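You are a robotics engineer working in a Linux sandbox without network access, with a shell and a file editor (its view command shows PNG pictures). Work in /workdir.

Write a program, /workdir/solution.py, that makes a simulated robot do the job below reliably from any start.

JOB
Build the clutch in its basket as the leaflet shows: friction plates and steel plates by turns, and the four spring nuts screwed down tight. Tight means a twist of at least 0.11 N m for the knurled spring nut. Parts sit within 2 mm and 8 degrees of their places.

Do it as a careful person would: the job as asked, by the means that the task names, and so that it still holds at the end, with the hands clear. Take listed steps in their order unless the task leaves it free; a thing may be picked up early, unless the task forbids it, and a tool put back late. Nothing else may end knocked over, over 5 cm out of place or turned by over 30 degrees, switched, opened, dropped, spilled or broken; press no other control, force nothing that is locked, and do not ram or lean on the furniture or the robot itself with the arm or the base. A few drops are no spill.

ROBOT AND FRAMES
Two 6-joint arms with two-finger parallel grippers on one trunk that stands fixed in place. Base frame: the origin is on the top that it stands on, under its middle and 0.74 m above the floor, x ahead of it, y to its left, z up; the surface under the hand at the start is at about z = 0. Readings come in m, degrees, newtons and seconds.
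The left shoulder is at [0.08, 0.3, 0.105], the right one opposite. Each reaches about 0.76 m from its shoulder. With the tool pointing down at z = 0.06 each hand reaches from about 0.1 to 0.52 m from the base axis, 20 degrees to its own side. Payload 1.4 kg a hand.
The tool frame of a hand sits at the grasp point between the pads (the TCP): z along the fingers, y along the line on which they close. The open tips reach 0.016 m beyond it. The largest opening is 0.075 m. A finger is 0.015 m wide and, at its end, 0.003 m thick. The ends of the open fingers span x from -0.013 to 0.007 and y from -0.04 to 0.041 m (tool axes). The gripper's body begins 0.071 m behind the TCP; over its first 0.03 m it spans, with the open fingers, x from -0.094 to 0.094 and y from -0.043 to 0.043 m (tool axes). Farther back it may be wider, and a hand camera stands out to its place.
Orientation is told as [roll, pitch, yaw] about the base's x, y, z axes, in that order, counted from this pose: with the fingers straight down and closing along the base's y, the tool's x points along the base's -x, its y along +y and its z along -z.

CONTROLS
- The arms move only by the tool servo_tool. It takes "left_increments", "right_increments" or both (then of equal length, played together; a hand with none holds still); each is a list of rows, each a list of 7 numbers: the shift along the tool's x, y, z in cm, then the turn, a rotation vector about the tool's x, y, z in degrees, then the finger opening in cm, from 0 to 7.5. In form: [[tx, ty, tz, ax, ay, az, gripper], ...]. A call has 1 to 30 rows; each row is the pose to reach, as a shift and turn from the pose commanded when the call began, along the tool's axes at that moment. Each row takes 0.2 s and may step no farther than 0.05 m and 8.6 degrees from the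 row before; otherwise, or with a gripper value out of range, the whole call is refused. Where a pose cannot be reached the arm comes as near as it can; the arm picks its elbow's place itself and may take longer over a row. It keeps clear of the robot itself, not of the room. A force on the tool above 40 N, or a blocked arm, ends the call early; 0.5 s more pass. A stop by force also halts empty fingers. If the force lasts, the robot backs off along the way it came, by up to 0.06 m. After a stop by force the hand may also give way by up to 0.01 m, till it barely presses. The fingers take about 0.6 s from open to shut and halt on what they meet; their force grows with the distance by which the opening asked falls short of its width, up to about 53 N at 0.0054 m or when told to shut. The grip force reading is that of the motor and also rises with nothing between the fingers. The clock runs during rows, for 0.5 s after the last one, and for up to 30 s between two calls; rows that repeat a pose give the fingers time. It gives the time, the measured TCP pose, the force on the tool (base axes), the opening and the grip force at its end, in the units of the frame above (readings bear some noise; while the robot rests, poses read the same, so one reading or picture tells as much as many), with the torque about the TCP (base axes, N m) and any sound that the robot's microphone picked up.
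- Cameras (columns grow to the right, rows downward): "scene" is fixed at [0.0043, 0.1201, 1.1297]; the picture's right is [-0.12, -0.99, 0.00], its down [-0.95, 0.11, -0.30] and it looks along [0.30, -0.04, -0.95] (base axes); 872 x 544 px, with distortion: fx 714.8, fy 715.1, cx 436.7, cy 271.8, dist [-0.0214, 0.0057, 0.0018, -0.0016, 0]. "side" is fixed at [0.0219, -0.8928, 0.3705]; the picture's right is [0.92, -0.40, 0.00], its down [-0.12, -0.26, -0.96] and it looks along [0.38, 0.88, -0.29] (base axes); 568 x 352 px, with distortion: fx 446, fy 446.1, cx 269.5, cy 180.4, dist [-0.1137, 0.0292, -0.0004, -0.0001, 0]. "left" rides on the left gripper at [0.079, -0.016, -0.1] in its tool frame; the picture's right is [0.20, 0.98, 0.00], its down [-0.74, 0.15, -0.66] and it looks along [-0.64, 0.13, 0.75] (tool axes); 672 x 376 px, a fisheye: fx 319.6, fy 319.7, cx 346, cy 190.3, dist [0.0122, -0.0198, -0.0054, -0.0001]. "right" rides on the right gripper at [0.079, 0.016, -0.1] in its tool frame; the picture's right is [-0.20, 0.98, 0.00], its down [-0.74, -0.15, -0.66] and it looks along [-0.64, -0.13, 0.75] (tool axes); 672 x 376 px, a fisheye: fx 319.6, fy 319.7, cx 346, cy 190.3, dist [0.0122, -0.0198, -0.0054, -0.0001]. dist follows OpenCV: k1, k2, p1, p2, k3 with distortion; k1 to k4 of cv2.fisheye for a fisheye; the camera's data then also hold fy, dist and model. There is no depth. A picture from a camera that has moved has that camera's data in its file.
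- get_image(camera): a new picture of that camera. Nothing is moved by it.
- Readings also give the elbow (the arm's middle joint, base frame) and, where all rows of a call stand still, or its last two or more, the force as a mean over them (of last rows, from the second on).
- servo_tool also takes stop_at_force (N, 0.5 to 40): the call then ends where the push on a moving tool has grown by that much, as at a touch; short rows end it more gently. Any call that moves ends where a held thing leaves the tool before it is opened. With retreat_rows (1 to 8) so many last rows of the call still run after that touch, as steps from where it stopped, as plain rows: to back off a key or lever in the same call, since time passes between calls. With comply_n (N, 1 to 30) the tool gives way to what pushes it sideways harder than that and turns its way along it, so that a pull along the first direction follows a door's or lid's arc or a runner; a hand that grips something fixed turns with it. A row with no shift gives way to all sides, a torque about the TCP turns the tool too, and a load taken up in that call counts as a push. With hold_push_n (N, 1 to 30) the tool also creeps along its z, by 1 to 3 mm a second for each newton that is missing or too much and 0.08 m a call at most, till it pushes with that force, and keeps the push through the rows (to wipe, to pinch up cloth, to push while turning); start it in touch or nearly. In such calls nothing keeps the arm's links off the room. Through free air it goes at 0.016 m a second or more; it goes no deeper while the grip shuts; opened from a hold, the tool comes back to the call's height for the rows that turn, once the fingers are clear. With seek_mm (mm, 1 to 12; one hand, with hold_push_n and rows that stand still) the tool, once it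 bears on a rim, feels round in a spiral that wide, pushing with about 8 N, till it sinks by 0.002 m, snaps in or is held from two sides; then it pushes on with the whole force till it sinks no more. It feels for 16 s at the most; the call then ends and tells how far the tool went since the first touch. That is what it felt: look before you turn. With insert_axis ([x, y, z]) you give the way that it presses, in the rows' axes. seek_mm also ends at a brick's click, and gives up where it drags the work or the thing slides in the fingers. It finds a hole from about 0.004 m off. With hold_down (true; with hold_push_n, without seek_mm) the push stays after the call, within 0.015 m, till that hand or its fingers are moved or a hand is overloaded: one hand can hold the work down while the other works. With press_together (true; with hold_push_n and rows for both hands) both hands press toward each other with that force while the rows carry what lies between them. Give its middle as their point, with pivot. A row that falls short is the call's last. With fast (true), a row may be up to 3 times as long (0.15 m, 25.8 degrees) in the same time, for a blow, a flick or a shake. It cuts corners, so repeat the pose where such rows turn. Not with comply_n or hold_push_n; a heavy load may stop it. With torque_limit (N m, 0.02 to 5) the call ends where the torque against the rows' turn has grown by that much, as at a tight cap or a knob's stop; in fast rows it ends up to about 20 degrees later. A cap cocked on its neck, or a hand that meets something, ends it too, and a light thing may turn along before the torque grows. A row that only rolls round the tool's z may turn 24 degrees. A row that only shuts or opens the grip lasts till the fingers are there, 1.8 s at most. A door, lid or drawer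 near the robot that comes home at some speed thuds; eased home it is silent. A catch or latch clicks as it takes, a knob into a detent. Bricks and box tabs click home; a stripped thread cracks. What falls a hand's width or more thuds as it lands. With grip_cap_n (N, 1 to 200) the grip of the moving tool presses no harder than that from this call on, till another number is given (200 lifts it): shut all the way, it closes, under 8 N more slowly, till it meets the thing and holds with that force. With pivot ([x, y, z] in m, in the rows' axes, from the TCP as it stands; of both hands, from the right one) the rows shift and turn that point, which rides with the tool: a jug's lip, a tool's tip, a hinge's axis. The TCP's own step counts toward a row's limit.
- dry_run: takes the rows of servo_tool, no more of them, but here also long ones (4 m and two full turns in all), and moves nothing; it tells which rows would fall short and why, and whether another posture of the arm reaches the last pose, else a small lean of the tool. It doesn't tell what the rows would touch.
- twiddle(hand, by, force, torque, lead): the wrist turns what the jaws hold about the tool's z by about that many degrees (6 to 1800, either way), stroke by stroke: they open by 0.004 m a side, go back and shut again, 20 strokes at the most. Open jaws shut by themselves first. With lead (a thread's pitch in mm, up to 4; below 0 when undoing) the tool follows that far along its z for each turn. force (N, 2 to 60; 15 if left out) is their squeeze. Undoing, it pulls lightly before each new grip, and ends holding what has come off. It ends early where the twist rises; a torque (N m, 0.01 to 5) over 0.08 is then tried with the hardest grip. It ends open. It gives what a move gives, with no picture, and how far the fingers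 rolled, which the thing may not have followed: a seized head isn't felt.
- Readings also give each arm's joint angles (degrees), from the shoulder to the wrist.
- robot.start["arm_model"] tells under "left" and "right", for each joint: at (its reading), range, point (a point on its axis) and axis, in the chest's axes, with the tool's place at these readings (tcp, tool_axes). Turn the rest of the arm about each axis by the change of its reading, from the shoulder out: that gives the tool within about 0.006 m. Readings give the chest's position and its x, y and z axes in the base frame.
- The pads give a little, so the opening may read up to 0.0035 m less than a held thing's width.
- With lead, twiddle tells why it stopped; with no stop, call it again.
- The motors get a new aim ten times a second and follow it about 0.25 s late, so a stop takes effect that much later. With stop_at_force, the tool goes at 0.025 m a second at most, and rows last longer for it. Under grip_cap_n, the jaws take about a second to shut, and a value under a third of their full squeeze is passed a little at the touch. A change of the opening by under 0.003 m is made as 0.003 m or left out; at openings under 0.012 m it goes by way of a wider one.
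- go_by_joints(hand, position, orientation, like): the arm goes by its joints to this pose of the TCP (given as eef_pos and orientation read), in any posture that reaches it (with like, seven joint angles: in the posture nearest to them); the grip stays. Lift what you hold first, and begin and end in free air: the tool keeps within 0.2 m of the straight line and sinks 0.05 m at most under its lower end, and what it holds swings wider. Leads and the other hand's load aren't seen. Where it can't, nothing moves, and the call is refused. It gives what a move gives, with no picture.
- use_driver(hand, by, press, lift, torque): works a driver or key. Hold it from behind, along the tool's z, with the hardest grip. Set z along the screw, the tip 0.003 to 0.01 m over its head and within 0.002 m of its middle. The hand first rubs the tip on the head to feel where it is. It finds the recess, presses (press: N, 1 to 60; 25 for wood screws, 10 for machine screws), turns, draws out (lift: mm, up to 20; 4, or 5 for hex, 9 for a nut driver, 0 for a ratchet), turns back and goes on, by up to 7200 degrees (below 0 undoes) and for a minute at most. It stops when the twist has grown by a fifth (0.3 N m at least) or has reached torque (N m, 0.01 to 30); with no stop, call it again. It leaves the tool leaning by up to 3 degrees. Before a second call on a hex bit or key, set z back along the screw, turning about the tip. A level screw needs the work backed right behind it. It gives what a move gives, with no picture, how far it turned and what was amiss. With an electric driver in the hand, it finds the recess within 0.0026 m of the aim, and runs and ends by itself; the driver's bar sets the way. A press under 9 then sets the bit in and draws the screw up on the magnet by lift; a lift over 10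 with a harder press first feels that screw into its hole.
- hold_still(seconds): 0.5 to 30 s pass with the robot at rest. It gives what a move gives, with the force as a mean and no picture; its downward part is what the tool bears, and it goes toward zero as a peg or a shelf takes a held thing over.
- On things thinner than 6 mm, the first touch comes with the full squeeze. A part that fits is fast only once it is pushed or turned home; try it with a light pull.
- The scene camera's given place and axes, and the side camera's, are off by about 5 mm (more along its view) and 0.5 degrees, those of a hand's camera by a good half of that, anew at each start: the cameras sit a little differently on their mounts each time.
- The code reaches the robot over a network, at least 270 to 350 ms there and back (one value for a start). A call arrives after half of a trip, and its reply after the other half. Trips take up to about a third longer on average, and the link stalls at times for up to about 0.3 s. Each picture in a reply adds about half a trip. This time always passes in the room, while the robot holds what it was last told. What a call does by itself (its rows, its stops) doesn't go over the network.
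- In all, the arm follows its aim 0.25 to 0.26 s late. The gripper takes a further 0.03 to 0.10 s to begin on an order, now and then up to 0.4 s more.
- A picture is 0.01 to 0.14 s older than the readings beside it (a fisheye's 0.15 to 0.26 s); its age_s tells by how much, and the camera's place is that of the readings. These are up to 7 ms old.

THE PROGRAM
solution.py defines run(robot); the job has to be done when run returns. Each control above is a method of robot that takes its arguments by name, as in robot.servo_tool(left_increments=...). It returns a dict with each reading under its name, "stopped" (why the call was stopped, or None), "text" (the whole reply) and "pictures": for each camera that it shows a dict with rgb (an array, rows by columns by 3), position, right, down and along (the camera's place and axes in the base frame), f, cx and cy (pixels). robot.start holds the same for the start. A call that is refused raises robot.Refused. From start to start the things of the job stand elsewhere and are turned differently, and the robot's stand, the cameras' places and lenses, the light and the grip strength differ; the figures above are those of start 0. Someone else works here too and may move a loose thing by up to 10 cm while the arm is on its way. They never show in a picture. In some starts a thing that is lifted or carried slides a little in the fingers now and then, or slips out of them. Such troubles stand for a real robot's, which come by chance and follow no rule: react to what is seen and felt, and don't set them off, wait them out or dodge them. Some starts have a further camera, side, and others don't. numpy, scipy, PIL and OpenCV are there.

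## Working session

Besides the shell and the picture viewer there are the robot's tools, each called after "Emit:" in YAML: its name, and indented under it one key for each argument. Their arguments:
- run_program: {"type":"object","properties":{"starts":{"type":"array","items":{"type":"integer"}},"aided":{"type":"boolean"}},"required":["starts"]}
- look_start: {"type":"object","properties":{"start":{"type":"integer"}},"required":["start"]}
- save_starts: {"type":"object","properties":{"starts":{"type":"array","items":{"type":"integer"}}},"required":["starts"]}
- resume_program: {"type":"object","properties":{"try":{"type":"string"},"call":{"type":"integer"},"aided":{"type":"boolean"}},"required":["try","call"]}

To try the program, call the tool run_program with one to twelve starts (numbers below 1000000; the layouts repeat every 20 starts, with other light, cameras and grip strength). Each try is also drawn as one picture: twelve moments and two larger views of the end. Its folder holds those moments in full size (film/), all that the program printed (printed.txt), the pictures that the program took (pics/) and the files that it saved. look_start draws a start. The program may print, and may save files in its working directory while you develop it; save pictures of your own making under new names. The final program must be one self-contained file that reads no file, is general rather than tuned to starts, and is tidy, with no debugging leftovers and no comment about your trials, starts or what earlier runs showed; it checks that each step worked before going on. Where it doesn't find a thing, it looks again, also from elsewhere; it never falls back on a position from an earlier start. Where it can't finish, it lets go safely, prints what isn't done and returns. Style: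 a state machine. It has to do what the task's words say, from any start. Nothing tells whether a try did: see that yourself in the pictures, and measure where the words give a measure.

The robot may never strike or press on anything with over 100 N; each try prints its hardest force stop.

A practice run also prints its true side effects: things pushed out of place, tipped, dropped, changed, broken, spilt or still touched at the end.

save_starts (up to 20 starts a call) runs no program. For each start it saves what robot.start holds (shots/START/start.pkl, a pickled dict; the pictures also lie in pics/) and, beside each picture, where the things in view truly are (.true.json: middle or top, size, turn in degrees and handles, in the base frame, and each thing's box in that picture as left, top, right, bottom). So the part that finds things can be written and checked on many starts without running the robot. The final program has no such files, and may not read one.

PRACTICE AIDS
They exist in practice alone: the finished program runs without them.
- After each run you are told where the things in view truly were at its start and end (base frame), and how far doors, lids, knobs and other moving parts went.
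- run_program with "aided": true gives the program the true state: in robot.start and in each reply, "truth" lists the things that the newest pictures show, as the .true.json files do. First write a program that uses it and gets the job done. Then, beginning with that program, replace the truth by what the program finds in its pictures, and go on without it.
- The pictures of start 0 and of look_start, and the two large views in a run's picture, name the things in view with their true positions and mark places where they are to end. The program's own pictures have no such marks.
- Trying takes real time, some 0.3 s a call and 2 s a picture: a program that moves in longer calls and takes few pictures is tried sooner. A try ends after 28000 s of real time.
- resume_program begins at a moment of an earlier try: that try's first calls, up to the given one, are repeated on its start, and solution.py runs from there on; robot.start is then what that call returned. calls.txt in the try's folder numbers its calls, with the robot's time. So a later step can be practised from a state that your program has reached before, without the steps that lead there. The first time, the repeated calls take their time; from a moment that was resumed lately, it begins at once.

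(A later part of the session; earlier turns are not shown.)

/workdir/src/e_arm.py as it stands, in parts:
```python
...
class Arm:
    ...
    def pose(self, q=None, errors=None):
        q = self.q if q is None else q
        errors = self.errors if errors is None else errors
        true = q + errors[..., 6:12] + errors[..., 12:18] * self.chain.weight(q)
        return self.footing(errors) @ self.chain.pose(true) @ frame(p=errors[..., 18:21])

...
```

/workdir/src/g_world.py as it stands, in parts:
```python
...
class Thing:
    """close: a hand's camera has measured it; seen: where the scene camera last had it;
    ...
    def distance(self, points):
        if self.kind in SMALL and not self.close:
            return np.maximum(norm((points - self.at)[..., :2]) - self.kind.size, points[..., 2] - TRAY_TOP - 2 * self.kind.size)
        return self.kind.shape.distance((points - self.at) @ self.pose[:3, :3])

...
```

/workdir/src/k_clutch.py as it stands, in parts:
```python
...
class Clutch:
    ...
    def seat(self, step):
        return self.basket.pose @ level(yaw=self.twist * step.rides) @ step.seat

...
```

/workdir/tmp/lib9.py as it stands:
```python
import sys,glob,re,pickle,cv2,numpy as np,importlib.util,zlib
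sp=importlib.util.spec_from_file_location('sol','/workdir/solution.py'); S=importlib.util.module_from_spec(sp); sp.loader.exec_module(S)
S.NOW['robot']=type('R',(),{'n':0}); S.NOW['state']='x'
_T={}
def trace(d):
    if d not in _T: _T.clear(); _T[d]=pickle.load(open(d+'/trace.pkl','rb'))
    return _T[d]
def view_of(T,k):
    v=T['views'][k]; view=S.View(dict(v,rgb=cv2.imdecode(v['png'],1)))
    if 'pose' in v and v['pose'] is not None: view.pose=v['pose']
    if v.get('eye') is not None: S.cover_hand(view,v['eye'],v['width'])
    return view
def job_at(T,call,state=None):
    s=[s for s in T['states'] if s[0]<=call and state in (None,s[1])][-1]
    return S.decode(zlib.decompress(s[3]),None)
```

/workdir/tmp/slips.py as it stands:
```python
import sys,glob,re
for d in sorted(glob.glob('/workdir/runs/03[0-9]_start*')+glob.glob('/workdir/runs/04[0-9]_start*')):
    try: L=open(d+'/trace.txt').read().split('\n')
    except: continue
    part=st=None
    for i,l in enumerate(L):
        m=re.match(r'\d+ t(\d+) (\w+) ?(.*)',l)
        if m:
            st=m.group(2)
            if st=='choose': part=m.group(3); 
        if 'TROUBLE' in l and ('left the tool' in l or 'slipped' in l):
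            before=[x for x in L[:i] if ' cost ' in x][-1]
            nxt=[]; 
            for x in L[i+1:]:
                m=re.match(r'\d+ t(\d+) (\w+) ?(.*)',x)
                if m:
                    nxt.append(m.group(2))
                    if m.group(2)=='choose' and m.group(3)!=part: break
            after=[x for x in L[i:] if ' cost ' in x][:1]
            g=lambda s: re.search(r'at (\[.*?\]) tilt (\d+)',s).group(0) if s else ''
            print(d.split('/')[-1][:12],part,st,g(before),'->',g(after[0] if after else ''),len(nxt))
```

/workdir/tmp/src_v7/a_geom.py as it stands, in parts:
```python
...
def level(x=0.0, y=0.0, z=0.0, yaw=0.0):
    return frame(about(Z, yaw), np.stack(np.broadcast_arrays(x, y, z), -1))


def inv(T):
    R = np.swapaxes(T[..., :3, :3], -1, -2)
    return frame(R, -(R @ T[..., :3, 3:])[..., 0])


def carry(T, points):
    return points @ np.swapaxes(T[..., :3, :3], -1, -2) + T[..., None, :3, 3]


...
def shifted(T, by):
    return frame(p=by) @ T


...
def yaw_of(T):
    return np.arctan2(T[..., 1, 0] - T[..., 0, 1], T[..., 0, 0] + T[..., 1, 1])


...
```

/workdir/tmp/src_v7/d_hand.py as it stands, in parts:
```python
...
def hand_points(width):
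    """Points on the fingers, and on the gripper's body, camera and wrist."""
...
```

```bash
cd /workdir; sed -n '133,139p;157,162p' runs/040_start183/moves.txt | cut -c1-260; grep -v "^    \[" runs/040_start182/trace.txt | grep -v "    v" | sed -n 1,110p | cut -c1-170; rm -f tmp/a.png; python3 dev/show.py 040_start183:26,30,33 3 0.9
```

```text
246 t509.1 survey servo l r15 g7.50 [-100.4  580.8  188.6] [-0.4, -9.7, 118.4] w 74.8 ff 0 F [-0.4, 3.2, 0.4] M [-0.02, 0.06, -0.03]  LAG [ 0.9 -1.2  2.8] q [ 0.1 -0.4 -0.1  0.3 -0.2  0.4] sag [-0.   0.2 -0.4  0.2  0.2  0.1]
250 t518.6 inspect servo r r30 g7.50 [ 504.8 -212.3  109.1] [10.6, 16.4, -76.9] w 75.1 ff 0 F [-8.5, 0.5, -1.9] M [-0.08, -0.03, -0.01] 
251 t521.0 inspect servo r r8 g7.50 [472.2 -73.8  89.1] [5.8, 20.7, -71.5] w 75.1 ff 0 F [-1.7, -0.9, 0.1] M [-0.04, -0.04, 0.03]  LAG [-1.1  3.5 -3.7] q [ 0.3  0.4  0.4 -0.5  0.5 -0.5] sag [-0.1 -0.1 -0.  -0.1 -0.1 -0. ]
259 t531.1 pick servo r r30 g7.50 [458.2 -55.1 101.5] [-5.4, 7.1, 115.8] w 75.1 ff 0 F [-9.6, -7.8, -5.2] M [0.08, 0.0, -0.04] 
260 t532.7 pick servo r r4 g7.50 [463.9 -38.7 100.9] [-2.2, 11.1, 134.1] w 75.1 ff 0 F [-4.2, -2.9, -1.1] M [0.04, 0.04, -0.03]  LAG [ 0.4  1.1 -2.6] q [ 0.1  0.1  0.5 -0.5 -0.2  0.6] sag [ 0.  -0.1  0.  -0.2  0.1 -0.1]
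261 t534.8 pick servo r r6 g7.50 [464.4 -39.4  88.6] [-1.8, 11.0, 134.4] w 75.1 ff 0 F [3.7, 4.6, 0.9] M [-0.07, 0.0, 0.01]  LAG [0.4 0.2 4.6] q [-0.  -0.6  0.1 -0.1  0.1  0.2] sag [ 0.  -0.1  0.  -0.2  0.1 -0.1]
263 t537.7 pick servo r r7 g7.50 [467.3 -43.8  70.9] [-0.3, 11.2, 134.5] w 75.1 ff 0 F [-3.6, -2.3, -0.5] M [0.06, 0.07, -0.03]  LAG [ 1.5 -2.5 -4.4] q [-0.2  0.5  0.3 -0.2 -0.4  0.5] sag [ 0.  -0.1 -0.2 -0.   0.1 -0.1]
284 t581.7 release servo r r7 g7.20 [323.2 -35.4 133.6] [-1.1, 11.8, 134.3] w 72.1 ff 0 F [-0.2, -1.6, -1.2] M [0.04, -0.01, 0.0]  LAG [0.  1.7 3.9] q [ 0.2  0.3 -1.3  0.9 -0.3 -0.4] sag [ 0.  -0.1 -0.1 -0.  -0.   0.1]
287 t584.0 check servo r r4 g7.50 [323.  -35.8 145.8] [-1.1, 11.8, 134.3] w 75.1 ff 0 F [-1.3, -2.8, -2.3] M [0.01, -0.05, 0.04]  LAG [ 0.8  1.3 -0.8] q [ 0.   0.5 -0.5  0.1 -0.  -0. ] sag [ 0.  -0.1 -0.6  0.4 -0.  -0.1]
288 t586.5 check servo r r8 g7.50 [300.2 -34.7 128.4] [-8.0, 22.9, 145.0] w 75.1 ff 0 F [2.3, 2.8, 0.4] M [-0.01, 0.06, -0.02]  LAG [0.3 0.4 1.1] q [ 0.1 -0.4  0.4 -0.6 -0.4  0.3] sag [ 0.  -0.1 -0.6  0.4 -0.  -0.1]
291 t590.0 survey servo r r4 g7.50 [300.9 -35.3 139.1] [-7.9, 22.9, 144.9] w 75.1 ff 0 F [-0.4, -0.4, -1.2] M [0.02, 0.01, 0.02]  LAG [0.2 1.2 5.9] q [ 0.1 -0.6 -0.6  0.2 -0.   0. ] sag [-0.   0.  -0.2 -0.  -0.  -0. ]
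292 t596.8 survey servo r r30 g7.50 [ 127.7 -623.5  178.3] [-10.5, -5.7, -51.9] w 75.1 ff 0 F [-0.7, 2.9, -3.0] M [-0.03, 0.01, 0.02] 
293 t600.3 survey servo r r13 g7.50 [ -99.1 -587.6  193.9] [-2.4, -10.4, -119.1] w 75.1 ff 0 F [1.4, 1.5, -2.5] M [0.03, 0.03, 0.03]  LAG [-0.7 -1.   1.3] q [-0.2  0.1 -0.4  0.   0.3 -0.4] sag [-0.   0.  -0.2 -0.  -0.  -0. ]
0 t0 set_out 
9 t20 calibrate 
91 t161 choose spacer #1
91 t161 inspect 
102 t186 plan 
    left final cost 1.7 at [584. 371.   4.] tilt 0 lean 15/15 goal z 37 gap 6 held [-4. -0. 14.] 3s
107 t186 pick 
    arrive 2 [ 0.7 -0.1  0.9]
    width 30.6 held [-5.3 -0.  14.6]
118 t216 study_load 
    width 30.6 held [-3.1  0.3 15.1]
119 t216 align 
  INJECT spacer 28 33 [306.3  80.2 103. ]
  TROUBLE injected
123 t230 recover 
125 t235 check 
    DUE v24 spacer 0.00 n72 [-0.1  0.   7.3] [ 0.  -0.1  0. ] twist 0.0
    DUE v25 spacer 0.00 n75 [-0.  -0.   4.5] [-0.1 -0.   0. ] twist 0.0
    DUE v26 spacer 0.00 n76 [0.  0.  7.3] [-0.1 -0.1 -0. ] twist 0.0
138 t253 mend 
138 t253 plan 
    right final cost 3.1 at [312.6  69.   46.5] tilt 89 lean 49/40 goal z 44 gap 6 held [-0. -0. 10.] 1s
146 t267 pick 
    arrive 3 [ 0.9 -0.1 -0.1]
    width 30.7 held [ 2.1 -0.   9.2]
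160 t303 study_load 
    width 30.7 held [ 1.3 -0.6  7.9]
161 t303 align 
    width 30.7 held [ 3.3 -0.5  8.2]
181 t344 lower 
    sink True lag 1.5 of 5.0 calls 1
    sink False lag 19.4 of 4.0 calls 4
  TROUBLE the spacer does not go in
186 t366 recover 
191 t380 study_load 
    width 30.7 held [ 2.  -0.6  6.9]
192 t380 align 
    width 30.7 held [ 3.3 -0.2  6.7]
216 t428 lower 
    sink False lag 11.6 of 5.0 calls 4
  TROUBLE the spacer does not go in
220 t448 recover 
225 t462 study_load 
    width 30.7 held [ 2.4 -0.7  6.1]
226 t462 align 
  TROUBLE the right arm stopped short: out of reach or blocked
249 t511 recover 
    arrive 3 [ 1.  -1.4  0.4]
262 t543 check 
    DUE v42 spacer 0.00 n73 [0.  0.1 8.2] [-0.1  0.  -0. ] twist 0.0
    DUE v43 spacer 0.00 n75 [0.  0.1 6.4] [ 0.  0. -0.] twist 0.0
    DUE v44 spacer 0.00 n55 [-0.  -0.  -1.1] [ 0.1 -0.1  0. ] twist 0.0
278 t569 mend 
278 t569 plan 
    right final cost 4.6 at [313.9  72.3  47.3] tilt 90 lean 50/40 goal z 44 gap 6 held [-0. -0. 10.] 1s
283 t569 pick 
    arrive 2 [ 0.2  0.2 -0.8]
    width 30.6 held [ 0.6 -0.   8.9]
294 t596 study_load 
    width 30.6 held [-1.5 -0.3  8.6]
295 t596 align 
    width 30.6 held [-0.2  0.1  7.8]
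314 t635 lower 
    sink True lag 4.1 of 5.0 calls 1
    sink False lag 25.4 of 4.0 calls 4
  TROUBLE the spacer does not go in
319 t658 recover 
324 t672 study_load 
    width 30.6 held [-2.  -0.6  9.2]
325 t672 align 
    width 30.6 held [-0.8 -0.2  9.2]
342 t707 lower 
    sink True lag 4.3 of 5.0 calls 1
    sink False lag 27.0 of 4.0 calls 4
  TROUBLE the spacer does not go in
347 t730 recover 
352 t743 study_load 
    width 30.6 held [-1.9 -0.5  9.2]
353 t743 align 
    width 30.6 held [-0.7 -0.2  8.9]
363 t764 lower 
    sink False lag 7.4 of 5.0 calls 4
  TROUBLE the spacer does not go in
367 t784 recover 
    arrive 4 [0.1 0.3 0.7]
381 t818 check 
    DUE v57 spacer 0.00 n73 [-0.   0.   2.3] [-0.  -0.1  0. ] twist 0.0
    DUE v58 spacer 0.00 n75 [0.  0.1 6.5] [-0.1 -0.1  0. ] twist 0.0
    DUE v59 spacer 0.00 n54 [-0.  -0.  -1.2] [ 0.1 -0.1  0. ] twist 0.0
398 t846 mend 
398 t846 track 
    FALLEN v60 [([393.0, 23.0, 4.0], 0)]
402 t858 inspect 
413 t881 plan 
    left final cost 1.1 at [394.7  20.    4. ] tilt 0 lean 0/0 goal z 37 gap 6 held [-0. -0. 13.] 12s
418 t881 pick 
    arrive 4 [-0.8  0.2  4.7]
    width 30.7 held [-0.  -0.  17.3]
432 t928 study_load 
    width 30.7 held [ 0.6  0.  17.6]
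433 t928 align 
    width 30.7 held [ 0.6  0.  17.7]
445 t949 lower 
    sink True lag -0.6 of 5.0 calls 1
    sink True lag 0.3 of 4.0 calls 3
    drop 1.0
449 t961 release 
452 t968 check 
    DUE v68 spacer 0.59 n75 [0.3 0.1 0.1] [-0.2  0.4 -0. ] twist 0.0
456 t974 survey 
```

View /workdir/tmp/a.png

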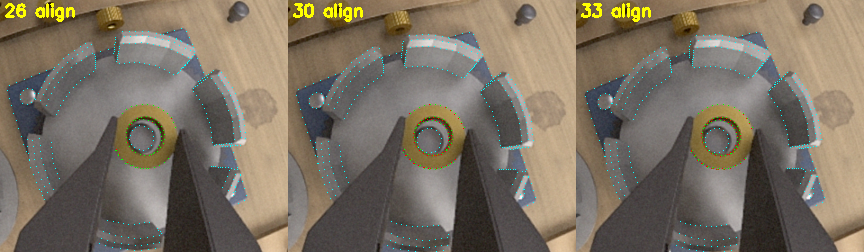

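```bash
cd /workdir; grep -E '^(13[3-9]|15[7-9]|16[0-3]) ' runs/040_start183/moves.txt | cut -c1-250; cat src/d_hand.py | sed -n 1,58p; cd tmp; python3 - <<'EOF'
from lib9 import *
for d,call in (('/workdir/runs/040_start183',138),('/workdir/runs/040_start183',162),('/workdir/runs/040_start182',186),('/workdir/runs/040_start182',319)):
    T=trace(d); job=job_at(T,call,'recover'); h=job.hand; P=h.pose(); off=job.target@S.inv(job.seat())
    basket=S.Thing(S.BASKET,job.target@S.inv(S.inv(job.clutch.basket.pose)@job.seat()@S.level(yaw=S.yaw_of(S.inv(job.seat())@job.move.goal))))
    f,b=S.hand_points(h.width)
    for dz in (0,-10,-22):
        Q=S.shifted(P,dz*S.Z); df=basket.distance(S.carry(Q,f)); db=basket.distance(S.carry(Q,b))
        print(call,dz,'fingers',df.min().round(1),f[df.argmin()].round(0),'body',db.min().round(1),b[db.argmin()].round(0),'spacer',(S.inv(job.target)@Q@h.held)[:3,3].round(1),'tool x z',Q[2,0].round(2))
EOF
```

```text
134 t234.5 lower servo l r10 g0.00 [333.4 -25.1  82.7] [3.7, 43.3, 62.6] w 30.5 ff 60 F [-1.5, 0.7, 0.5] M [0.07, -0.01, 0.06]  LAG [-0.7 -0.6 -1.7] q [ 0.1  0.5  0.3 -0.3 -1.  -0.3] sag [-0.1  0.3 -0.3  0.1 -0.5  0.2]
135 t237.6 lower servo l r11 g0.00 [333.5 -25.6  82.2] [3.2, 44.5, 62.5] w 30.5 ff 60 F [5.0, 1.2, 6.3] M [0.5, -0.02, -0.09]  LAG [ -2.6  -0.8 -14.6] q [-0.3  1.4  1.1 -1.7  0.2 -0.3] sag [-0.1  0.3 -0.3  0.1 -0.5  0.2]
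136 t243.8 lower servo l r27 g0.00 [333.6 -25.5  82.5] [2.7, 44.8, 62.2] w 30.5 ff 60 F [-2.7, 1.7, 4.2] M [0.25, -0.14, 0.01]  LAG [ -1.3  -0.2 -13.2] q [-0.4  1.3  0.4 -0.8  1.2 -0.1] sag [-0.1  0.3 -0.3  0.1 -0.5  0.2]
137 t250.7 lower servo l r30 g0.00 [333.4 -25.1  83. ] [1.1, 44.9, 60.8] w 30.5 ff 60 F [3.1, 0.2, 3.7] M [0.23, -0.1, -0.14] 
138 t253.7 lower servo l r11 g0.00 [333.6 -25.5  82.5] [3.1, 44.7, 62.6] w 30.5 ff 60 F [0.9, 0.6, 3.8] M [0.27, -0.03, 0.01]  LAG [ -1.6   1.3 -12.1] q [-0.2  0.9  0.9 -1.1  1.1 -0.4] sag [-0.1  0.3 -0.3  0.1 -0.5  0.2]
139 t256.5 recover servo l r10 g0.00 [334.9 -25.2 113.1] [4.2, 44.8, 63.4] w 30.5 ff 60 F [-0.5, 0.5, -2.2] M [-0.03, -0.05, 0.0]  LAG [-0.1 -2.6  9.6] q [-0.3 -1.  -0.5  0.  -0.3  0.4] sag [-0.1  0.3 -0.3  0.1 -0.5  0.2]
158 t297.8 lower servo l r10 g0.00 [332.7 -25.3  85.7] [2.3, 42.5, 61.4] w 30.5 ff 60 F [1.6, -0.2, 1.4] M [-0.05, 0.05, 0.01]  LAG [-0.7 -0.3 -4.8] q [-0.2  0.4  0.2 -0.2  0.5  0.4] sag [-0.   0.1 -0.1 -0.  -0.6 -0.1]
159 t300.6 lower servo l r10 g0.00 [333.  -25.1  80.8] [2.1, 42.5, 61.4] w 30.5 ff 60 F [1.6, 0.3, 3.8] M [0.32, -0.02, -0.04]  LAG [-0.5  0.7 -9.4] q [-0.1  0.8  0.7 -0.9  0.5  0.3] sag [-0.   0.1 -0.1 -0.  -0.6 -0.1]
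160 t306.1 lower servo l r23 g0.00 [333.1 -25.1  81.1] [1.6, 42.7, 61.3] w 30.5 ff 60 F [-3.7, 1.1, 0.8] M [0.06, -0.03, 0.05]  LAG [ 0.1  0.7 -6.2] q [-0.1  0.9 -0.3  0.2  0.7 -0.4] sag [-0.   0.1 -0.1 -0.  -0.6 -0.1]
161 t312.9 lower servo l r30 g0.00 [332.4 -25.8  80.6] [1.8, 42.5, 61.4] w 30.5 ff 59 F [-4.3, 2.7, 1.3] M [-0.02, -0.01, 0.03] 
162 t314.9 lower servo l r6 g0.00 [334.  -24.6  80.8] [2.2, 42.6, 61.7] w 30.5 ff 60 F [3.2, -2.0, 2.9] M [0.25, -0.06, 0.07]  LAG [-1.2  1.6 -4.8] q [-0.   0.1  0.7 -0.6  0.6 -0.3] sag [-0.   0.1 -0.1 -0.  -0.6 -0.1]
163 t317.8 recover servo l r10 g0.00 [333.9 -24.5 111.9] [2.7, 42.7, 62.1] w 30.5 ff 60 F [4.1, -2.5, -1.2] M [0.05, -0.02, 0.03]  LAG [ 1.2 -1.8  9.8] q [-0.  -0.6 -1.1  0.7 -0.5 -0.2] sag [-0.   0.1 -0.1 -0.  -0.6 -0.1]
from c_view import *


# ---------------------------------------------------------------- the gripper, in the tool's frame

TIP = 15.5
FINGER = np.array([  # z, x of the far edge, thickness; the edge beside the camera is straight
    [TIP, -5.9, 2.5], [14.0, -7.3, 3.0], [-1.85, -22.5, 5.8], [-5.85, -26.3, 6.5], [-11.3, -30.6, 7.5],
    [-27.85, -43.7, 14.4], [-45.85, -60.0, 21.9], [-54.0, -70.0, 27.0], [-71.0, -90.0, 22.0]])
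FINGER_BACK = 5.7


def finger_slice(z, width, side):
    """The corners of a finger's cross-section: inner back, outer back, outer far, inner far."""
    far, thick = (np.interp(-z, -FINGER[:, 0], FINGER[:, k]) for k in (1, 2))
    inner, outer = side * (width / 2 - 0.1 + (16 - z) * 0.041), side * (width / 2 + thick)
    return np.array([[FINGER_BACK, inner, z], [FINGER_BACK, outer, z], [far, outer, z], [far, inner, z]])


def finger_outline(width, eye_y):
    s = Shape()
    for side in (1, -1):
        slices = [finger_slice(z, width, side) for z in FINGER[:7, 0]]
        for a, b in zip(slices, slices[1:]):
            s.line(a[1], b[1], 2 + int(a[0, 2] - b[0, 2]) // 3)
        s.line(slices[0][0] + side * 0.5 * Y, slices[0][1] - side * Y, 4)
        if width / 2 - side * eye_y > 7:
            for a, b in ((slices[0][0], slices[0][3]), (slices[0][3], slices[3][3]), (slices[3][3], slices[5][3])):
                s.line(a, b, 8)
        elif width / 2 - side * eye_y < -3:
            s.line(slices[0][0], slices[5][0], 12)
    return s


def cover_hand(view, eye, width):
    """Takes the gripper and the lens's dark corners out of a hand camera's picture."""
    view.free[:] = 0
    cv2.circle(view.free, view.centre.astype(int), int(1.02 * view.focal[0]), 1, -1)
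    for side in (1, -1):
        corners = [view.lens(carry(inv(eye), finger_slice(z, width, side))) for z in FINGER[:, 0]]
        for a, b in zip(corners, corners[1:]):
            view.cover(np.vstack([a, b]), 6)
    body = np.array([[x, y, z] for x in (-94, -40, 0) for y in np.linspace(-50, 50, 5) for z in (-63, -100)])
    view.cover(view.lens(carry(inv(eye), body)))


def hand_points(width):
    """Points on the fingers, and on the gripper's body, camera and wrist."""
    fingers = []
    for side in (1, -1):
        for z in (TIP, 11, 5, -2, -8, -14, -20, -30, -45, -60):
            a, b, c, d = finger_slice(z, width, side)
            share = np.linspace(0, 1, 3 if z > 8 else 5 if z > -5 else 7)[:, None]
            fingers += [b + (c - b) * share, a + (d - a) * share[[0, 1, -1]]]
    body = [[x, y, -68] for x in (-94, -70, -45, -20, 5) for y in (-45, -22, 0, 22, 45)]
    body += [[x, y, z] for x, z in ((-94, -130), (-80, -200), (-44, -240), (5, -200)) for y in (-40, 0, 40)]
    body += [[x, y, z] for x, z in ((66, -90), (96, -86), (108, -115)) for y in (-36, 0, 36)]
    return np.vstack(fingers), np.array(body, float)
138 0 fingers 4.2 [-46.  17. -30.] body 40.5 [-45.   0. -68.] spacer [-0.4 -1.  28.1] tool x z 0.69
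138 -10 fingers 2.5 [-37. -17. -20.] body 33.9 [-45.   0. -68.] spacer [-0.4 -1.1 18.1] tool x z 0.69
138 -22 fingers 2.4 [-37. -17. -20.] body 26.8 [-20.   0. -68.] spacer [-0.4 -1.2  6.1] tool x z 0.69
162 0 fingers 4.2 [-46.  17. -30.] body 40.6 [-45.   0. -68.] spacer [-0.3 -0.5 25.5] tool x z 0.66
162 -10 fingers 3.0 [-37. -17. -20.] body 33.6 [-45.   0. -68.] spacer [-0.3 -0.6 15.5] tool x z 0.66
162 -22 fingers 2.9 [-37. -17. -20.] body 26.8 [-20.   0. -68.] spacer [-0.3 -0.7  3.5] tool x z 0.66
186 0 fingers 3.0 [-46. -17. -30.] body 40.1 [-45.   0. -68.] spacer [-2.5  0.1 27.5] tool x z 0.48
186 -10 fingers 0.3 [-46. -17. -30.] body 31.2 [-45.   0. -68.] spacer [-2.5  0.2 17.5] tool x z 0.48
186 -22 fingers -1.7 [ -6. -18.  16.] body 21.7 [-45.   0. -68.] spacer [-2.5  0.4  5.5] tool x z 0.48
319 0 fingers 1.3 [-46.  17. -30.] body 37.3 [-45.   0. -68.] spacer [-1.5  0.4 33.5] tool x z 0.62
319 -10 fingers -0.9 [-46. -17. -30.] body 29.3 [-45.   0. -68.] spacer [-1.5  0.6 23.5] tool x z 0.62
319 -22 fingers -0.9 [-46. -17. -30.] body 21.9 [-45.   0. -68.] spacer [-1.5  0.8 11.5] tool x z 0.62
```

```bash
cd /workdir; for s in 180 182 183 184 185 187 188 192 198 199; do echo == $s; grep -A4000 INJECT runs/040_start$s/trace.txt | grep -E "INJECT|FALLEN|cost|TROUBLE" | cut -c1-150 | head -$([ $s -lt 184 ] && echo 0 || echo 6); done; cd tmp; rm -f a.png; python3 drops.py 040 'INJECT hub'
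```

```text
== 180
== 182
== 183
== 184
  INJECT hub 6 15 [401.4  59.2 102.3]
  TROUBLE injected
    FALLEN v33 [([384.0, 65.0, 46.0], 61), ([378.0, 66.0, 48.0], 70)]
  TROUBLE no way to grasp the hub
    FALLEN v38 [([384.0, 65.0, 46.0], 61)]
  TROUBLE no way to grasp the hub
== 185
  INJECT hub 6 15 [388.7  44.3  99.8]
  TROUBLE injected
    FALLEN v37 [([371.0, 53.0, 46.0], 61)]
  TROUBLE no way to grasp the hub
    FALLEN v42 [([371.0, 53.0, 46.0], 61)]
  TROUBLE no way to grasp the hub
== 187
  INJECT hub 6 15 [386.3  -3.2  90.5]
  TROUBLE injected
    FALLEN v34 []
    left final cost 0.2 at [395.1  50.8  14. ] tilt 15 lean 11/10 goal z 41 gap 4 held [ 8.2  0.  56.3] 0s
    left final cost 1.1 at [249.1 409.4  17.8] tilt 1 lean 1/0 goal z 75 gap 6 held [ 0.  47.6 13.5] 2s
    right final cost 0.6 at [ 298.2 -394.2   17.5] tilt 0 lean 0/0 goal z 74 gap 6 held [ 0.  45.7 13. ] 1s
== 188
  INJECT hub 6 15 [403.5  36.6 104.2]
  TROUBLE injected
    FALLEN v30 [([380.0, 39.0, 46.0], 62)]
  TROUBLE no way to grasp the hub
    FALLEN v35 [([381.0, 41.0, 46.0], 62)]
  TROUBLE no way to grasp the hub
== 192
  INJECT hub 12 29 [384.6  42.  116.5]
  TROUBLE injected
    FALLEN v34 []
  TROUBLE the right arm stopped short: out of reach or blocked
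  TROUBLE the right arm stopped short: out of reach or blocked
  TROUBLE the left arm stopped short: out of reach or blocked
== 198
  INJECT hub 12 29 [372.2  74.   99.1]
  TROUBLE injected
    FALLEN v35 []
== 199
  INJECT hub 6 15 [336.6  44.9  92.6]
  TROUBLE injected
    FALLEN v33 [([316.0, 48.0, 48.0], 69), ([319.0, 39.0, 46.0], 63), ([315.0, 50.0, 58.0], 78)]
  TROUBLE no way to grasp the hub
    FALLEN v38 [([316.0, 48.0, 48.0], 69), ([319.0, 39.0, 46.0], 63), ([325.0, 45.0, 44.0], 58)]
  TROUBLE no way to grasp the hub
```

View /workdir/tmp/a.png

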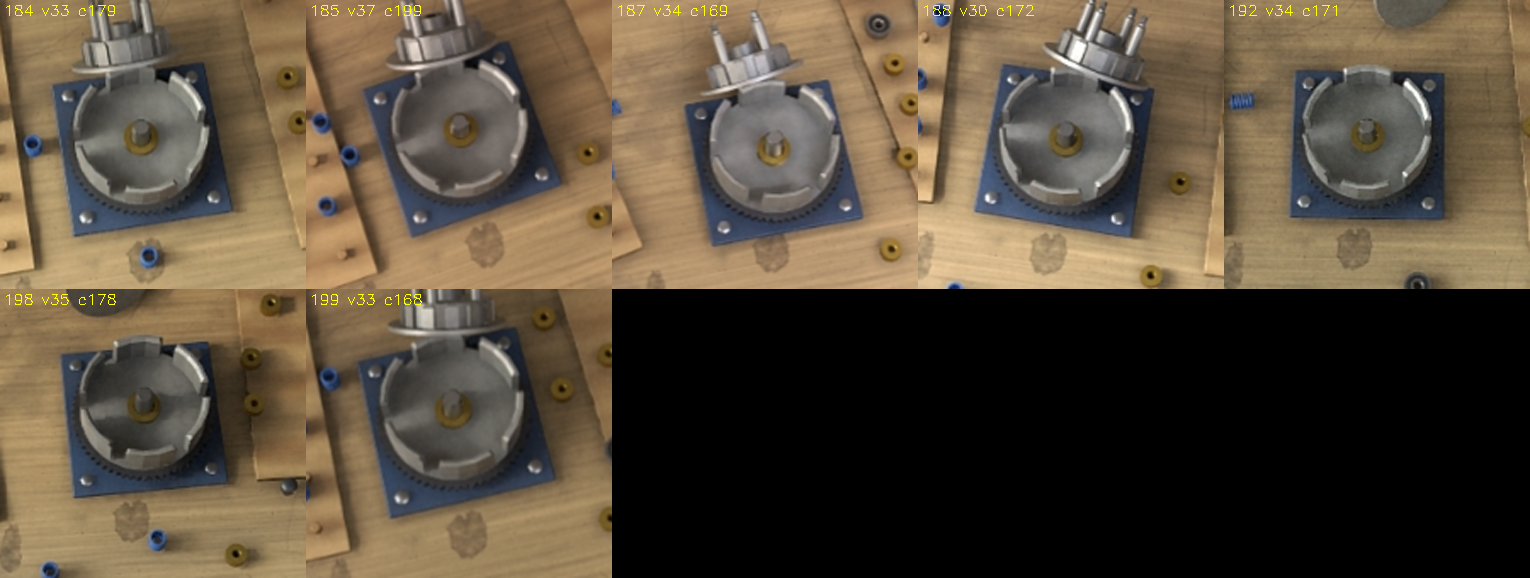

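```bash
cd /workdir; sed -i "s#glob.glob('/workdir/runs/03\[0-9\]_start\*')+#glob.glob('/workdir/runs/0[123][0-9]_start*')+#" tmp/slips.py; python3 tmp/slips.py | cut -c1-150; for r in 023 027 035 038; do echo $r $(grep -h "choose" runs/${r}_start*/trace.txt | awk '{print $NF}' | sort | uniq -c | awk '{printf "%s:%s ",$2,$1}'); done
```

```text
011_start0 hub #2 pick at [473.7  65.6  -0.2] tilt 1 ->  0
023 #1:14 #10:10 #11:11 #12:20 #13:8 #14:9 #15:8 #16:17 #17:7 #2:13 #3:12 #4:12 #5:12 #6:12 #7:10 #8:10 #9:10
027 #1:35 #10:10 #11:22 #12:12 #13:9 #14:11 #15:13 #16:33 #17:9 #18:7 #19:5 #2:11 #20:7 #3:12 #4:12 #5:11 #6:11 #7:11 #8:23 #9:11
035 #1:47 #10:11 #11:12 #12:10 #13:10 #14:10 #15:12 #16:35 #17:10 #18:14 #19:16 #2:10 #20:20 #3:10 #4:10 #5:11 #6:12 #7:11 #8:12 #9:11
038 #1:14 #10:13 #11:15 #12:12 #13:12 #14:12 #15:12 #16:12 #17:12 #18:12 #19:12 #2:12 #20:12 #3:13 #4:13 #5:13 #6:13 #7:15 #8:12 #9:21Traceback (most recent call last):
  File "/workdir/tmp/slips.py", line 12, in <module>
    before=[x for x in L[:i] if ' cost ' in x][-1]
           ~~~~~~~~~~~~~~~~~~~~~~~~~~~~~~~~~~~^^^^
IndexError: list index out of range
```

```bash
cd /workdir; for d in runs/0[0-3][0-9]_start*; do n=$(cat $d/trace.txt $d/printed.txt 2>/dev/null | grep -cE "left the tool|slipped"); [ $n -gt 0 ] && echo $d $n $(awk '/ choose /{p=$NF} /TROUBLE.*(left the tool|slipped)/{printf "%s ",p}' $d/trace.txt 2>/dev/null); done; grep -B12 -A3 "left the tool" runs/011_start0/trace.txt | cut -c1-200 | head -40
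```

```text
runs/011_start0 3 #2
runs/012_start0 2
runs/014_start0 3 #10
runs/023_start24 3 #6
runs/023_start29 3 #5
runs/027_start35 9 #3 #4 #9
runs/035_start100 9 #5 #7 #11
runs/035_start113 6 #9 #10
runs/035_start35 1
runs/038_start203 3 #9
runs/038_start207 6 #5 #6
runs/038_start211 3 #11
runs/038_start214 9 #3 #4 #9
runs/038_start215 5 #1 #10
runs/039_start160 3 #5
runs/039_start161 3 #5
runs/039_start164 3 #4
runs/039_start178 3 #6
72 t194 check 
    v26 basket 0.70 n448 d [ 0.2 -0.1  0.4] [ 0.2 -0.1 -0.1]
    v26 spacer 0.60 n52 d [-0.1 -0.3 -1.6] [-0.2  1.7 -0. ]
    MISS [-0.3  0.1 -1.6] [-0.2  1.7 -0. ]
75 t199 survey 
79 t209 choose hub #2
79 t209 inspect 
    v28 hub 0.58 n262 d [ 0.4 -3.1 -0.1] [ 0.2  0.5 -0.2]
81 t217 plan 
    left final cost 0.1 at [473.7  65.6  -0.2] tilt 1 lean 10/10 goal z 41 gap 4 held [ 8.2  0.  56.3] 0s
81 t217 pick 
    v29 hub 0.56 n401 d [ 0.2  1.5 -0.1] [-0.  -0.1 -0.1]
    [88 servo_tool] stopped in row 9 (left hand): the held thing left the tool; the commanded pose is now the measured one | None
  TROUBLE the left arm stopped short: stopped in row 9 (left hand): the held thing left the tool; the commanded pose is now the measured one
```

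```bash
cd /workdir; for s in 180 182 186; do echo == $s; grep -A4000 INJECT runs/040_start$s/trace.txt | grep -E "INJECT|FALLEN|cost|TROUBLE|DUE|choose|press|    v[0-9]+ (fric|steel)" | awk '/choose/{print; next} /INJECT (fr|st)/{on=1} on' | cut -c1-130 > tmp/o$s.txt; wc -l tmp/o$s.txt; done; tail -n 150 tmp/o180.txt | head -120
```

```text
== 180
181 tmp/o180.txt
== 182
248 tmp/o182.txt
== 186
196 tmp/o186.txt
375 t732 choose friction plate #5
    v59 friction 0.67 n218 d [ 1.1 -2.5 -3.2] [-0.3 -0.5 -0.1]
    left final cost 0.6 at [301.  469.4  17.7] tilt 1 lean 11/10 goal z 73 gap 6 held [ 0.3 51.  13.5] 1s
    v60 friction 0.71 n206 d [-1.3  2.3 -0.8] [-0.6  0.2 -0. ]
    v61 friction 0.70 n169 d [ 0.  -0.7  0.1] [-0.   0.5 -0. ]
    v61 friction 0.70 n169 d [ 0.  -0.8  0.1] [-0.   0.5 -0. ]
    v62 friction 0.64 n169 d [ 0.2  0.2 -0.3] [ 0.1  0.2 -0. ]
    v62 friction 0.63 n169 d [ 0.2  0.2 -0.3] [ 0.1  0.2 -0. ]
    v63 friction 0.64 n169 d [-0. -0. -0.] [ 0. -0. -0.]
    v63 friction 0.64 n169 d [-0. -0. -0.] [ 0. -0. -0.]
    v64 friction 0.64 n149 d [-0.2 -0.9 -7.7] [-7.  12.3 -0.1]
    v64 friction 0.64 n149 d [-0.2 -0.9  0.2] [ 0.   0.1 -0.1]
    DUE v64 friction plate 0.64 n149 [-0.9  0.2  0.2] [ 0.   0.1 -0.1] twist 2.3
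419 t815 choose steel plate #6
    v66 steel pl 0.77 n242 d [-1.7  1.9 -3.1] [-0.2 -0.2  0. ]
    right final cost 0.6 at [ 300.7 -178.7   17.8] tilt 0 lean 10/10 goal z 74 gap 6 held [ 2.2 45.7 13. ] 2s
    v67 steel pl 0.85 n217 d [ 1.4 -2.9 -0.2] [ 0.3  0.2 -0. ]
  INJECT steel plate 7 17 [303.  -82.7 106.2]
  TROUBLE injected
    FALLEN v68 [([305.0, -80.0, 18.0], 9), ([303.0, -82.0, 26.0], 19), ([304.0, -81.0, 22.0], 15)]
    v69 steel pl 0.82 n239 d [ -1.1   2.2 -10.2] [-15.4   0.   89.9]
    left final cost 0.6 at [302.3 -79.4  19.8] tilt 10 lean 0/10 goal z 74 gap 6 held [ 2.2 45.7 13. ] 2s
    v70 steel pl 0.73 n221 d [ 2.8 -2.9 -0.5] [-1.1 -0.4 -0.4]
    v71 steel pl 0.63 n182 d [ 0.1  0.7 -0.1] [0.1 0.3 0.1]
    v71 steel pl 0.63 n182 d [ 0.1  0.7 -0.1] [0.1 0.3 0.1]
    v72 steel pl 0.65 n181 d [ 0.2  0.1 -0.1] [-0.2 -0.1 -0.1]
    v72 steel pl 0.65 n181 d [ 0.2  0.1 -0.1] [-0.2 -0.1 -0.1]
    v73 steel pl 0.65 n164 d [-0.3  0.6 -7.9] [ 3.  -6.2 -0.6]
    v73 steel pl 0.65 n163 d [-0.2  0.6  0.2] [-0.3 -0.1 -0.6]
    DUE v73 steel plate 0.65 n163 [0.6 0.2 0.2] [-0.3 -0.1 -0.6] twist 2.2
489 t963 choose friction plate #7
    v75 friction 0.69 n209 d [-0.  -3.  -2.8] [-0.7  0.  -0.4]
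    left final cost 1.1 at [435.7 319.9  18.2] tilt 1 lean 1/0 goal z 75 gap 6 held [ 0.  47.6 13.5] 3s
    v76 friction 0.71 n197 d [-0.1  2.8 -0.7] [-0.9 -0.9 -0. ]
    v77 friction 0.68 n153 d [ 0.6 -3.2 -0.7] [ 0.   0.  -3.4]
    v77 friction 0.68 n153 d [ 0.6 -3.3 -0.7] [ 0.   0.  -3.4]
    v78 friction 0.65 n153 d [-0.2  0.   0.1] [ 0.1  0.  -0.1]
    v78 friction 0.65 n153 d [-0.2  0.   0.1] [ 0.1  0.1 -0.1]
    v79 friction 0.67 n153 d [ 0.  -0.  -0.1] [ 0.  -0.1 -0. ]
    v79 friction 0.67 n153 d [ 0. -0. -0.] [ 0.  -0.1 -0. ]
    v80 friction 0.60 n205 d [-0.   0.1 -8. ] [-3.6  6.2 -0.1]
    v80 friction 0.59 n206 d [-0.  -0.1 -0.1] [-0.2 -0.2  0. ]
    DUE v80 friction plate 0.59 n206 [-0.1  0.  -0.1] [-0.2 -0.2  0. ] twist 2.0
526 t1037 choose steel plate #8
    v82 steel pl 0.79 n241 d [-0.8  3.4 -2.6] [-0.2 -0.   0.2]
    right final cost 0.6 at [ 445.  -176.6   18.4] tilt 0 lean 10/10 goal z 74 gap 6 held [-1.8 45.7 13. ] 2s
    v83 steel pl 0.86 n222 d [ 0.8 -2.6 -0.2] [0.3 0.4 0.1]
    v84 steel pl 0.63 n202 d [-0.1  0.2  0.2] [-0.1  0.  -0.1]
    v84 steel pl 0.63 n201 d [-0.1  0.2  0.2] [-0.1  0.  -0.1]
    v85 steel pl 0.59 n201 d [ 0.4  0.1 -0.2] [-0.3 -0.1  0. ]
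    v85 steel pl 0.59 n201 d [ 0.4  0.1 -0.2] [-0.3 -0.1  0. ]
    v86 steel pl 0.61 n201 d [-0. -0. -0.] [ 0.1 -0.1 -0. ]
    v86 steel pl 0.61 n201 d [-0. -0.  0.] [ 0.1 -0.1 -0. ]
    v87 steel pl 0.65 n196 d [-0.7 -0.1 -3.6] [ 2.8 -5.9 -0. ]
    v87 steel pl 0.64 n195 d [-0.7 -0.1  0.5] [-0.6  0.2 -0. ]
    DUE v87 steel plate 0.64 n195 [-0.   0.7  0.5] [-0.6  0.2 -0. ] twist 2.2
577 t1137 choose friction plate #9
    v89 friction 0.69 n214 d [ 2.1 -1.5 -3. ] [-0.5 -0.3 -0.4]
    left final cost 1.1 at [444.5 463.7  17.9] tilt 1 lean 10/10 goal z 73 gap 3 held [ 0.3 51.  13.5] 2s
    v90 friction 0.74 n205 d [-1.5  1.2 -0.5] [-0.7  0.4 -0.1]
  INJECT friction plate 24 32 [380.9 133.9 131.1]
  TROUBLE injected
    v91 friction 0.70 n180 d [-0.3 -0.2 -7.7] [-7.9 12.2 -0. ]
    v91 friction 0.66 n218 d [-0.2 -0.2 -3.6] [-0.3  0.1 -0.1]
    DUE v91 friction plate 0.00 n180 [-0.2  0.3 -3.7] [-0.9  0.1 -0.1] twist 2.1
    v92 friction 0.45 n138 d [-3.   0.1 -4.6] [-1.1 11.9 -0.9]
    v92 friction 0.53 n143 d [-0.3 -0.1 -2.9] [0.2 0.  0.6]
    DUE v92 friction plate 0.00 n143 [-0.1  0.3 -2.9] [0.2 0.  0.6] twist 2.2
    v93 friction 0.39 n126 d [-1.5  1.5 -4.1] [ 1.2 12.8 -1.4]
    v93 friction 0.51 n149 d [-0.   0.1 -2.9] [-0.1 -0.3 -2.3]
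    DUE v93 friction plate 0.00 n149 [ 0.1  0.1 -2.9] [-0.1 -0.3 -2.3] twist 2.0
    FALLEN v94 []
616 t1213 choose friction plate #9
621 t1221 choose friction plate #9
625 t1229 choose friction plate #9
629 t1234 choose friction plate #9
635 t1248 choose friction plate #9
639 t1254 choose friction plate #9
645 t1269 choose friction plate #9
651 t1285 choose friction plate #9
657 t1297 choose friction plate #9
661 t1302 choose friction plate #9
667 t1313 choose friction plate #9
671 t1318 choose friction plate #9
676 t1328 choose friction plate #9
680 t1337 choose friction plate #9
684 t1343 choose friction plate #9
692 t1361 choose friction plate #9
696 t1366 choose friction plate #9
704 t1386 choose friction plate #9
712 t1405 choose friction plate #9
719 t1421 choose friction plate #9
723 t1426 choose friction plate #9
729 t1439 choose friction plate #9
733 t1444 choose friction plate #9
738 t1453 choose friction plate #9
742 t1461 choose friction plate #9
746 t1466 choose friction plate #9
752 t1480 choose friction plate #9
756 t1486 choose friction plate #9
762 t1501 choose friction plate #9
768 t1516 choose friction plate #9
774 t1528 choose friction plate #9
778 t1533 choose friction plate #9
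784 t1544 choose friction plate #9
788 t1549 choose friction plate #9
793 t1560 choose friction plate #9
797 t1568 choose friction plate #9
801 t1574 choose friction plate #9
809 t1592 choose friction plate #9
813 t1597 choose friction plate #9
821 t1616 choose friction plate #9
829 t1636 choose friction plate #9
836 t1652 choose friction plate #9
840 t1657 choose friction plate #9
846 t1670 choose friction plate #9
850 t1675 choose friction plate #9
855 t1685 choose friction plate #9
859 t1692 choose friction plate #9
863 t1698 choose friction plate #9
```

```bash
cd /workdir; sed -n '/INJECT steel/,$p' runs/040_start182/trace.txt | grep -E "INJECT|FALLEN|cost|TROUBLE|DUE|choose|press|inspect|width" | cut -c1-130 | head -60; rm -f tmp/a.png; python3 dev/show.py 040_start180:91,92,93 3 0.9; cp tmp/a.png tmp/b.png; cd tmp; python3 drops.py 040 'INJECT (fric|steel|press)'; python3 fal.py 040 | cut -c1-200; python3 - <<'EOF'
import cv2,numpy as np
a,b=cv2.imread('a.png'),cv2.imread('b.png'); w=max(a.shape[1],b.shape[1]); cv2.imwrite('a.png',np.vstack([np.pad(x,((0,0),(0,w-x.shape[1]),(0,0))) for x in (a,b)]))
EOF
```

```text
  INJECT steel plate 25 28 [297.4  25.5 123.1]
  TROUBLE injected
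    DUE v111 steel plate 0.00 n217 [ 2.1 -1.6 16.9] [-0.2  0.1 -1. ] twist -3.8
    DUE v112 steel plate 0.00 n118 [-2.9  1.5 -3.3] [ 6.7 12.9  0.1] twist -3.7
    DUE v113 steel plate 0.00 n125 [-1.  -0.9 -1.4] [-0.3  0.2 -1.6] twist -3.8
    FALLEN v114 []
779 t1636 choose steel plate #6
779 t1636 inspect 
    right final cost 0.6 at [ 418.  -203.5   17.2] tilt 0 lean 0/0 goal z 76 gap 6 held [  0.  -45.7  13. ] 2s
    width 13.3 held [ -0.3 -45.1  12.5]
    width 13.3 held [ -0.3 -45.1  12.5]
  TROUBLE the right arm stopped short: out of reach or blocked
    width 13.3 held [ -0.9 -45.4  12.3]
    width 13.3 held [ -1.  -45.6  12.4]
    DUE v125 steel plate 0.67 n178 [ 0.4 -0.2 14.3] [-11.3  -9.6  -0.4] twist -3.3
    DUE v126 steel plate 0.70 n223 [-0.5  0.3 13.9] [-11.7  -9.9   0.3] twist -3.8
    DUE v127 steel plate 0.77 n195 [-0.3 -0.5 14.2] [-11.5  -9.7   0.4] twist -3.9
    left final cost 3.2 at [255.1  72.7  66.7] tilt 15 lean 24/10 goal z 71 gap 6 held [  2.2 -45.7  16. ] 7s
  TROUBLE the left arm stopped short: out of reach or blocked
    DUE v129 steel plate 0.75 n223 [-1.3  0.8 11.5] [-10.4  -7.4  -1. ] twist -3.6
    DUE v130 steel plate 0.51 n151 [-1.4  0.4  5. ] [-9.2  0.8 -0.7] twist -3.6
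    DUE v131 steel plate 0.55 n76 [ 3.8 -0.6 -0.1] [  2.3 -12.4   0.3] twist -3.5
894 t1887 press 
    DUE v133 steel plate 0.54 n140 [-1.4 -0.1  4.3] [-10.    1.8  -0.7] twist -3.8
    DUE v134 steel plate 0.77 n223 [-1.1  0.7 11.4] [-9.9 -7.2 -1.1] twist -3.5
    DUE v135 steel plate 0.53 n71 [ 4.1 -0.9 -0.8] [  2.3 -12.7   0.3] twist -3.7
917 t1937 press 
    DUE v137 steel plate 0.51 n127 [-0.9  1.3  1.8] [-6.4  1.7 -0.5] twist -3.8
    DUE v138 steel plate 0.64 n104 [-2.3 -1.4 -1.8] [-0.5  1.8 -1.6] twist -3.4
    DUE v139 steel plate 0.65 n180 [-1.6  1.  11.2] [-9.5 -7.7 -0.3] twist -3.7
    left final cost 2.9 at [254.   74.3  63.7] tilt 12 lean 12/0 goal z 75 gap 6 held [  4.  -45.7  14. ] 6s
    width 13.3 held [  2.9 -45.4  15.3]
    width 13.3 held [  2.9 -45.4  15.3]
    width 13.3 held [  3.5 -45.8  15.8]
    DUE v143 steel plate 0.41 n124 [-0.7 -0.6  2.8] [6.1 9.2 0.1] twist -4.8
    DUE v144 steel plate 0.44 n196 [ 0.2  0.6 10. ] [-7.   4.  -0.2] twist -4.5
    DUE v145 steel plate 0.42 n82 [-0.4  0.3 -0.3] [14.9 -1.4  2.1] twist -4.4
986 t2074 press 
    DUE v147 steel plate 0.62 n216 [-1.7  0.1 14.2] [-11.8 -10.6  -1.4] twist -4.5
    DUE v148 steel plate 0.71 n211 [-1.   0.6 15.2] [-12.1 -10.5  -1.2] twist -4.7
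    DUE v149 steel plate 0.36 n89 [ 0.1 -2.5  1.4] [-0.1 -0.1 -1.4] twist -4.6
1011 t2126 press 
    DUE v151 steel plate 0.61 n92 [ 0.6  1.8 -1.1] [-6.7  0.4 -0.2] twist -4.9
    DUE v152 steel plate 0.55 n151 [-0.9 -0.8  2. ] [-0.6  0.1 -0.3] twist -4.6
    DUE v153 steel plate 0.60 n184 [-0.8  0.8 13.5] [-11.4 -10.    0.2] twist -4.6
1032 t2171 press 
    DUE v155 steel plate 0.72 n188 [ 0.   0.9 14.6] [-12.   -9.9   0.5] twist -4.3
    DUE v156 steel plate 0.70 n227 [-0.7  1.2 14.3] [-12.4 -10.    0.5] twist -4.3
    DUE v157 steel plate 0.78 n200 [-0.6  0.6 14.5] [-12.2  -9.6   0.3] twist -4.2
    left final cost 3.1 at [254.9  73.8  67. ] tilt 16 lean 16/0 goal z 72 gap 6 held [ 4.  45.7 15. ] 7s
    width 13.3 held [ 5.  44.6 12.6]
    width 13.3 held [ 5.  44.6 12.6]
    width 13.3 held [ 5.7 45.5 13.7]
    DUE v161 steel plate 0.40 n141 [0.8 0.4 4. ] [12.4 -0.4  0.7] twist -4.3
    DUE v162 steel plate 0.45 n175 [-0.4  1.   7.6] [-5.5  4.5 -0.3] twist -4.7
    DUE v163 steel plate 0.28 n90 [1.7 1.  0.5] [ 6.9 10.1 -1.1] twist -4.6
1109 t2348 press 
    DUE v165 steel plate 0.49 n132 [-2.3 -0.   1.1] [ 2.9  8.6 -1.5] twist -4.8
    DUE v166 steel plate 0.71 n212 [-0.9  0.6 16.2] [-12.2 -11.6  -2.1] twist -4.4
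    DUE v167 steel plate 0.79 n197 [-1.5 -0.5 15.7] [-11.6 -11.5  -1.4] twist -5.3
180 43 friction plate [346. 178.  36.] 8.6s [([350.0, 183.0, 16.0], 3), ([343.0, 172.0, 42.0], 1)] 2
180 68 steel plate [303. -83.  32.] 3.0s [([305.0, -80.0, 18.0], 9), ([303.0, -82.0, 26.0], 19), ([304.0, -81.0, 22.0], 15)] 3
180 94 friction plate [380. 134.  39.] 0.1s [] 0
181 40 friction plate [319.  68.  38.] 6.2s [([324.0, 83.0, 28.0], 18)] 1
181 71 friction plate [398.  92.  35.] 3.9s [([397.0, 94.0, 10.0], 1)] 1
182 78 friction plate [322. 197.  36.] 3.8s [([327.0, 195.0, 16.0], 5), ([322.0, 195.0, 40.0], 22), ([324.0, 195.0, 32.0], 22)] 3
182 100 friction plate [269. 104.  40.] 4.4s [([266.0, 111.0, 56.0], 35)] 1
182 114 steel plate [298.  25.  37.] 3.7s [] 0
183 51 friction plate [314. 107.  35.] 4.0s [([318.0, 110.0, 28.0], 12)] 1
183 71 friction plate [356. 216.  28.] 4.2s [([360.0, 219.0, 16.0], 3)] 1
183 91 friction plate [351. -16.  38.] 4.5s [([376.0, 2.0, 42.0], 38)] 1
183 109 steel plate [350. -87.  39.] 4.3s [([351.0, -82.0, 56.0], 45)] 1
183 123 friction plate [401.  78.  34.] 5.0s [([397.0, 81.0, 22.0], 14)] 1
186 43 steel plate [369. -90.  31.] 3.0s [([373.0, -93.0, 10.0], 1)] 1
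186 63 steel plate [317.  53.  38.] 3.2s [([334.0, 33.0, 36.0], 45)] 1
186 95 friction plate [360. 201.  38.] 5.3s [([385.0, 231.0, 10.0], 2)] 1
186 108 steel plate [341.  32.  37.] 4.2s [([384.0, 48.0, 14.0], 17)] 1
187 105 pressure plate [ 373. -130.   35.] 4.6s [([397.0, -135.0, 8.0], 0)] 1
```

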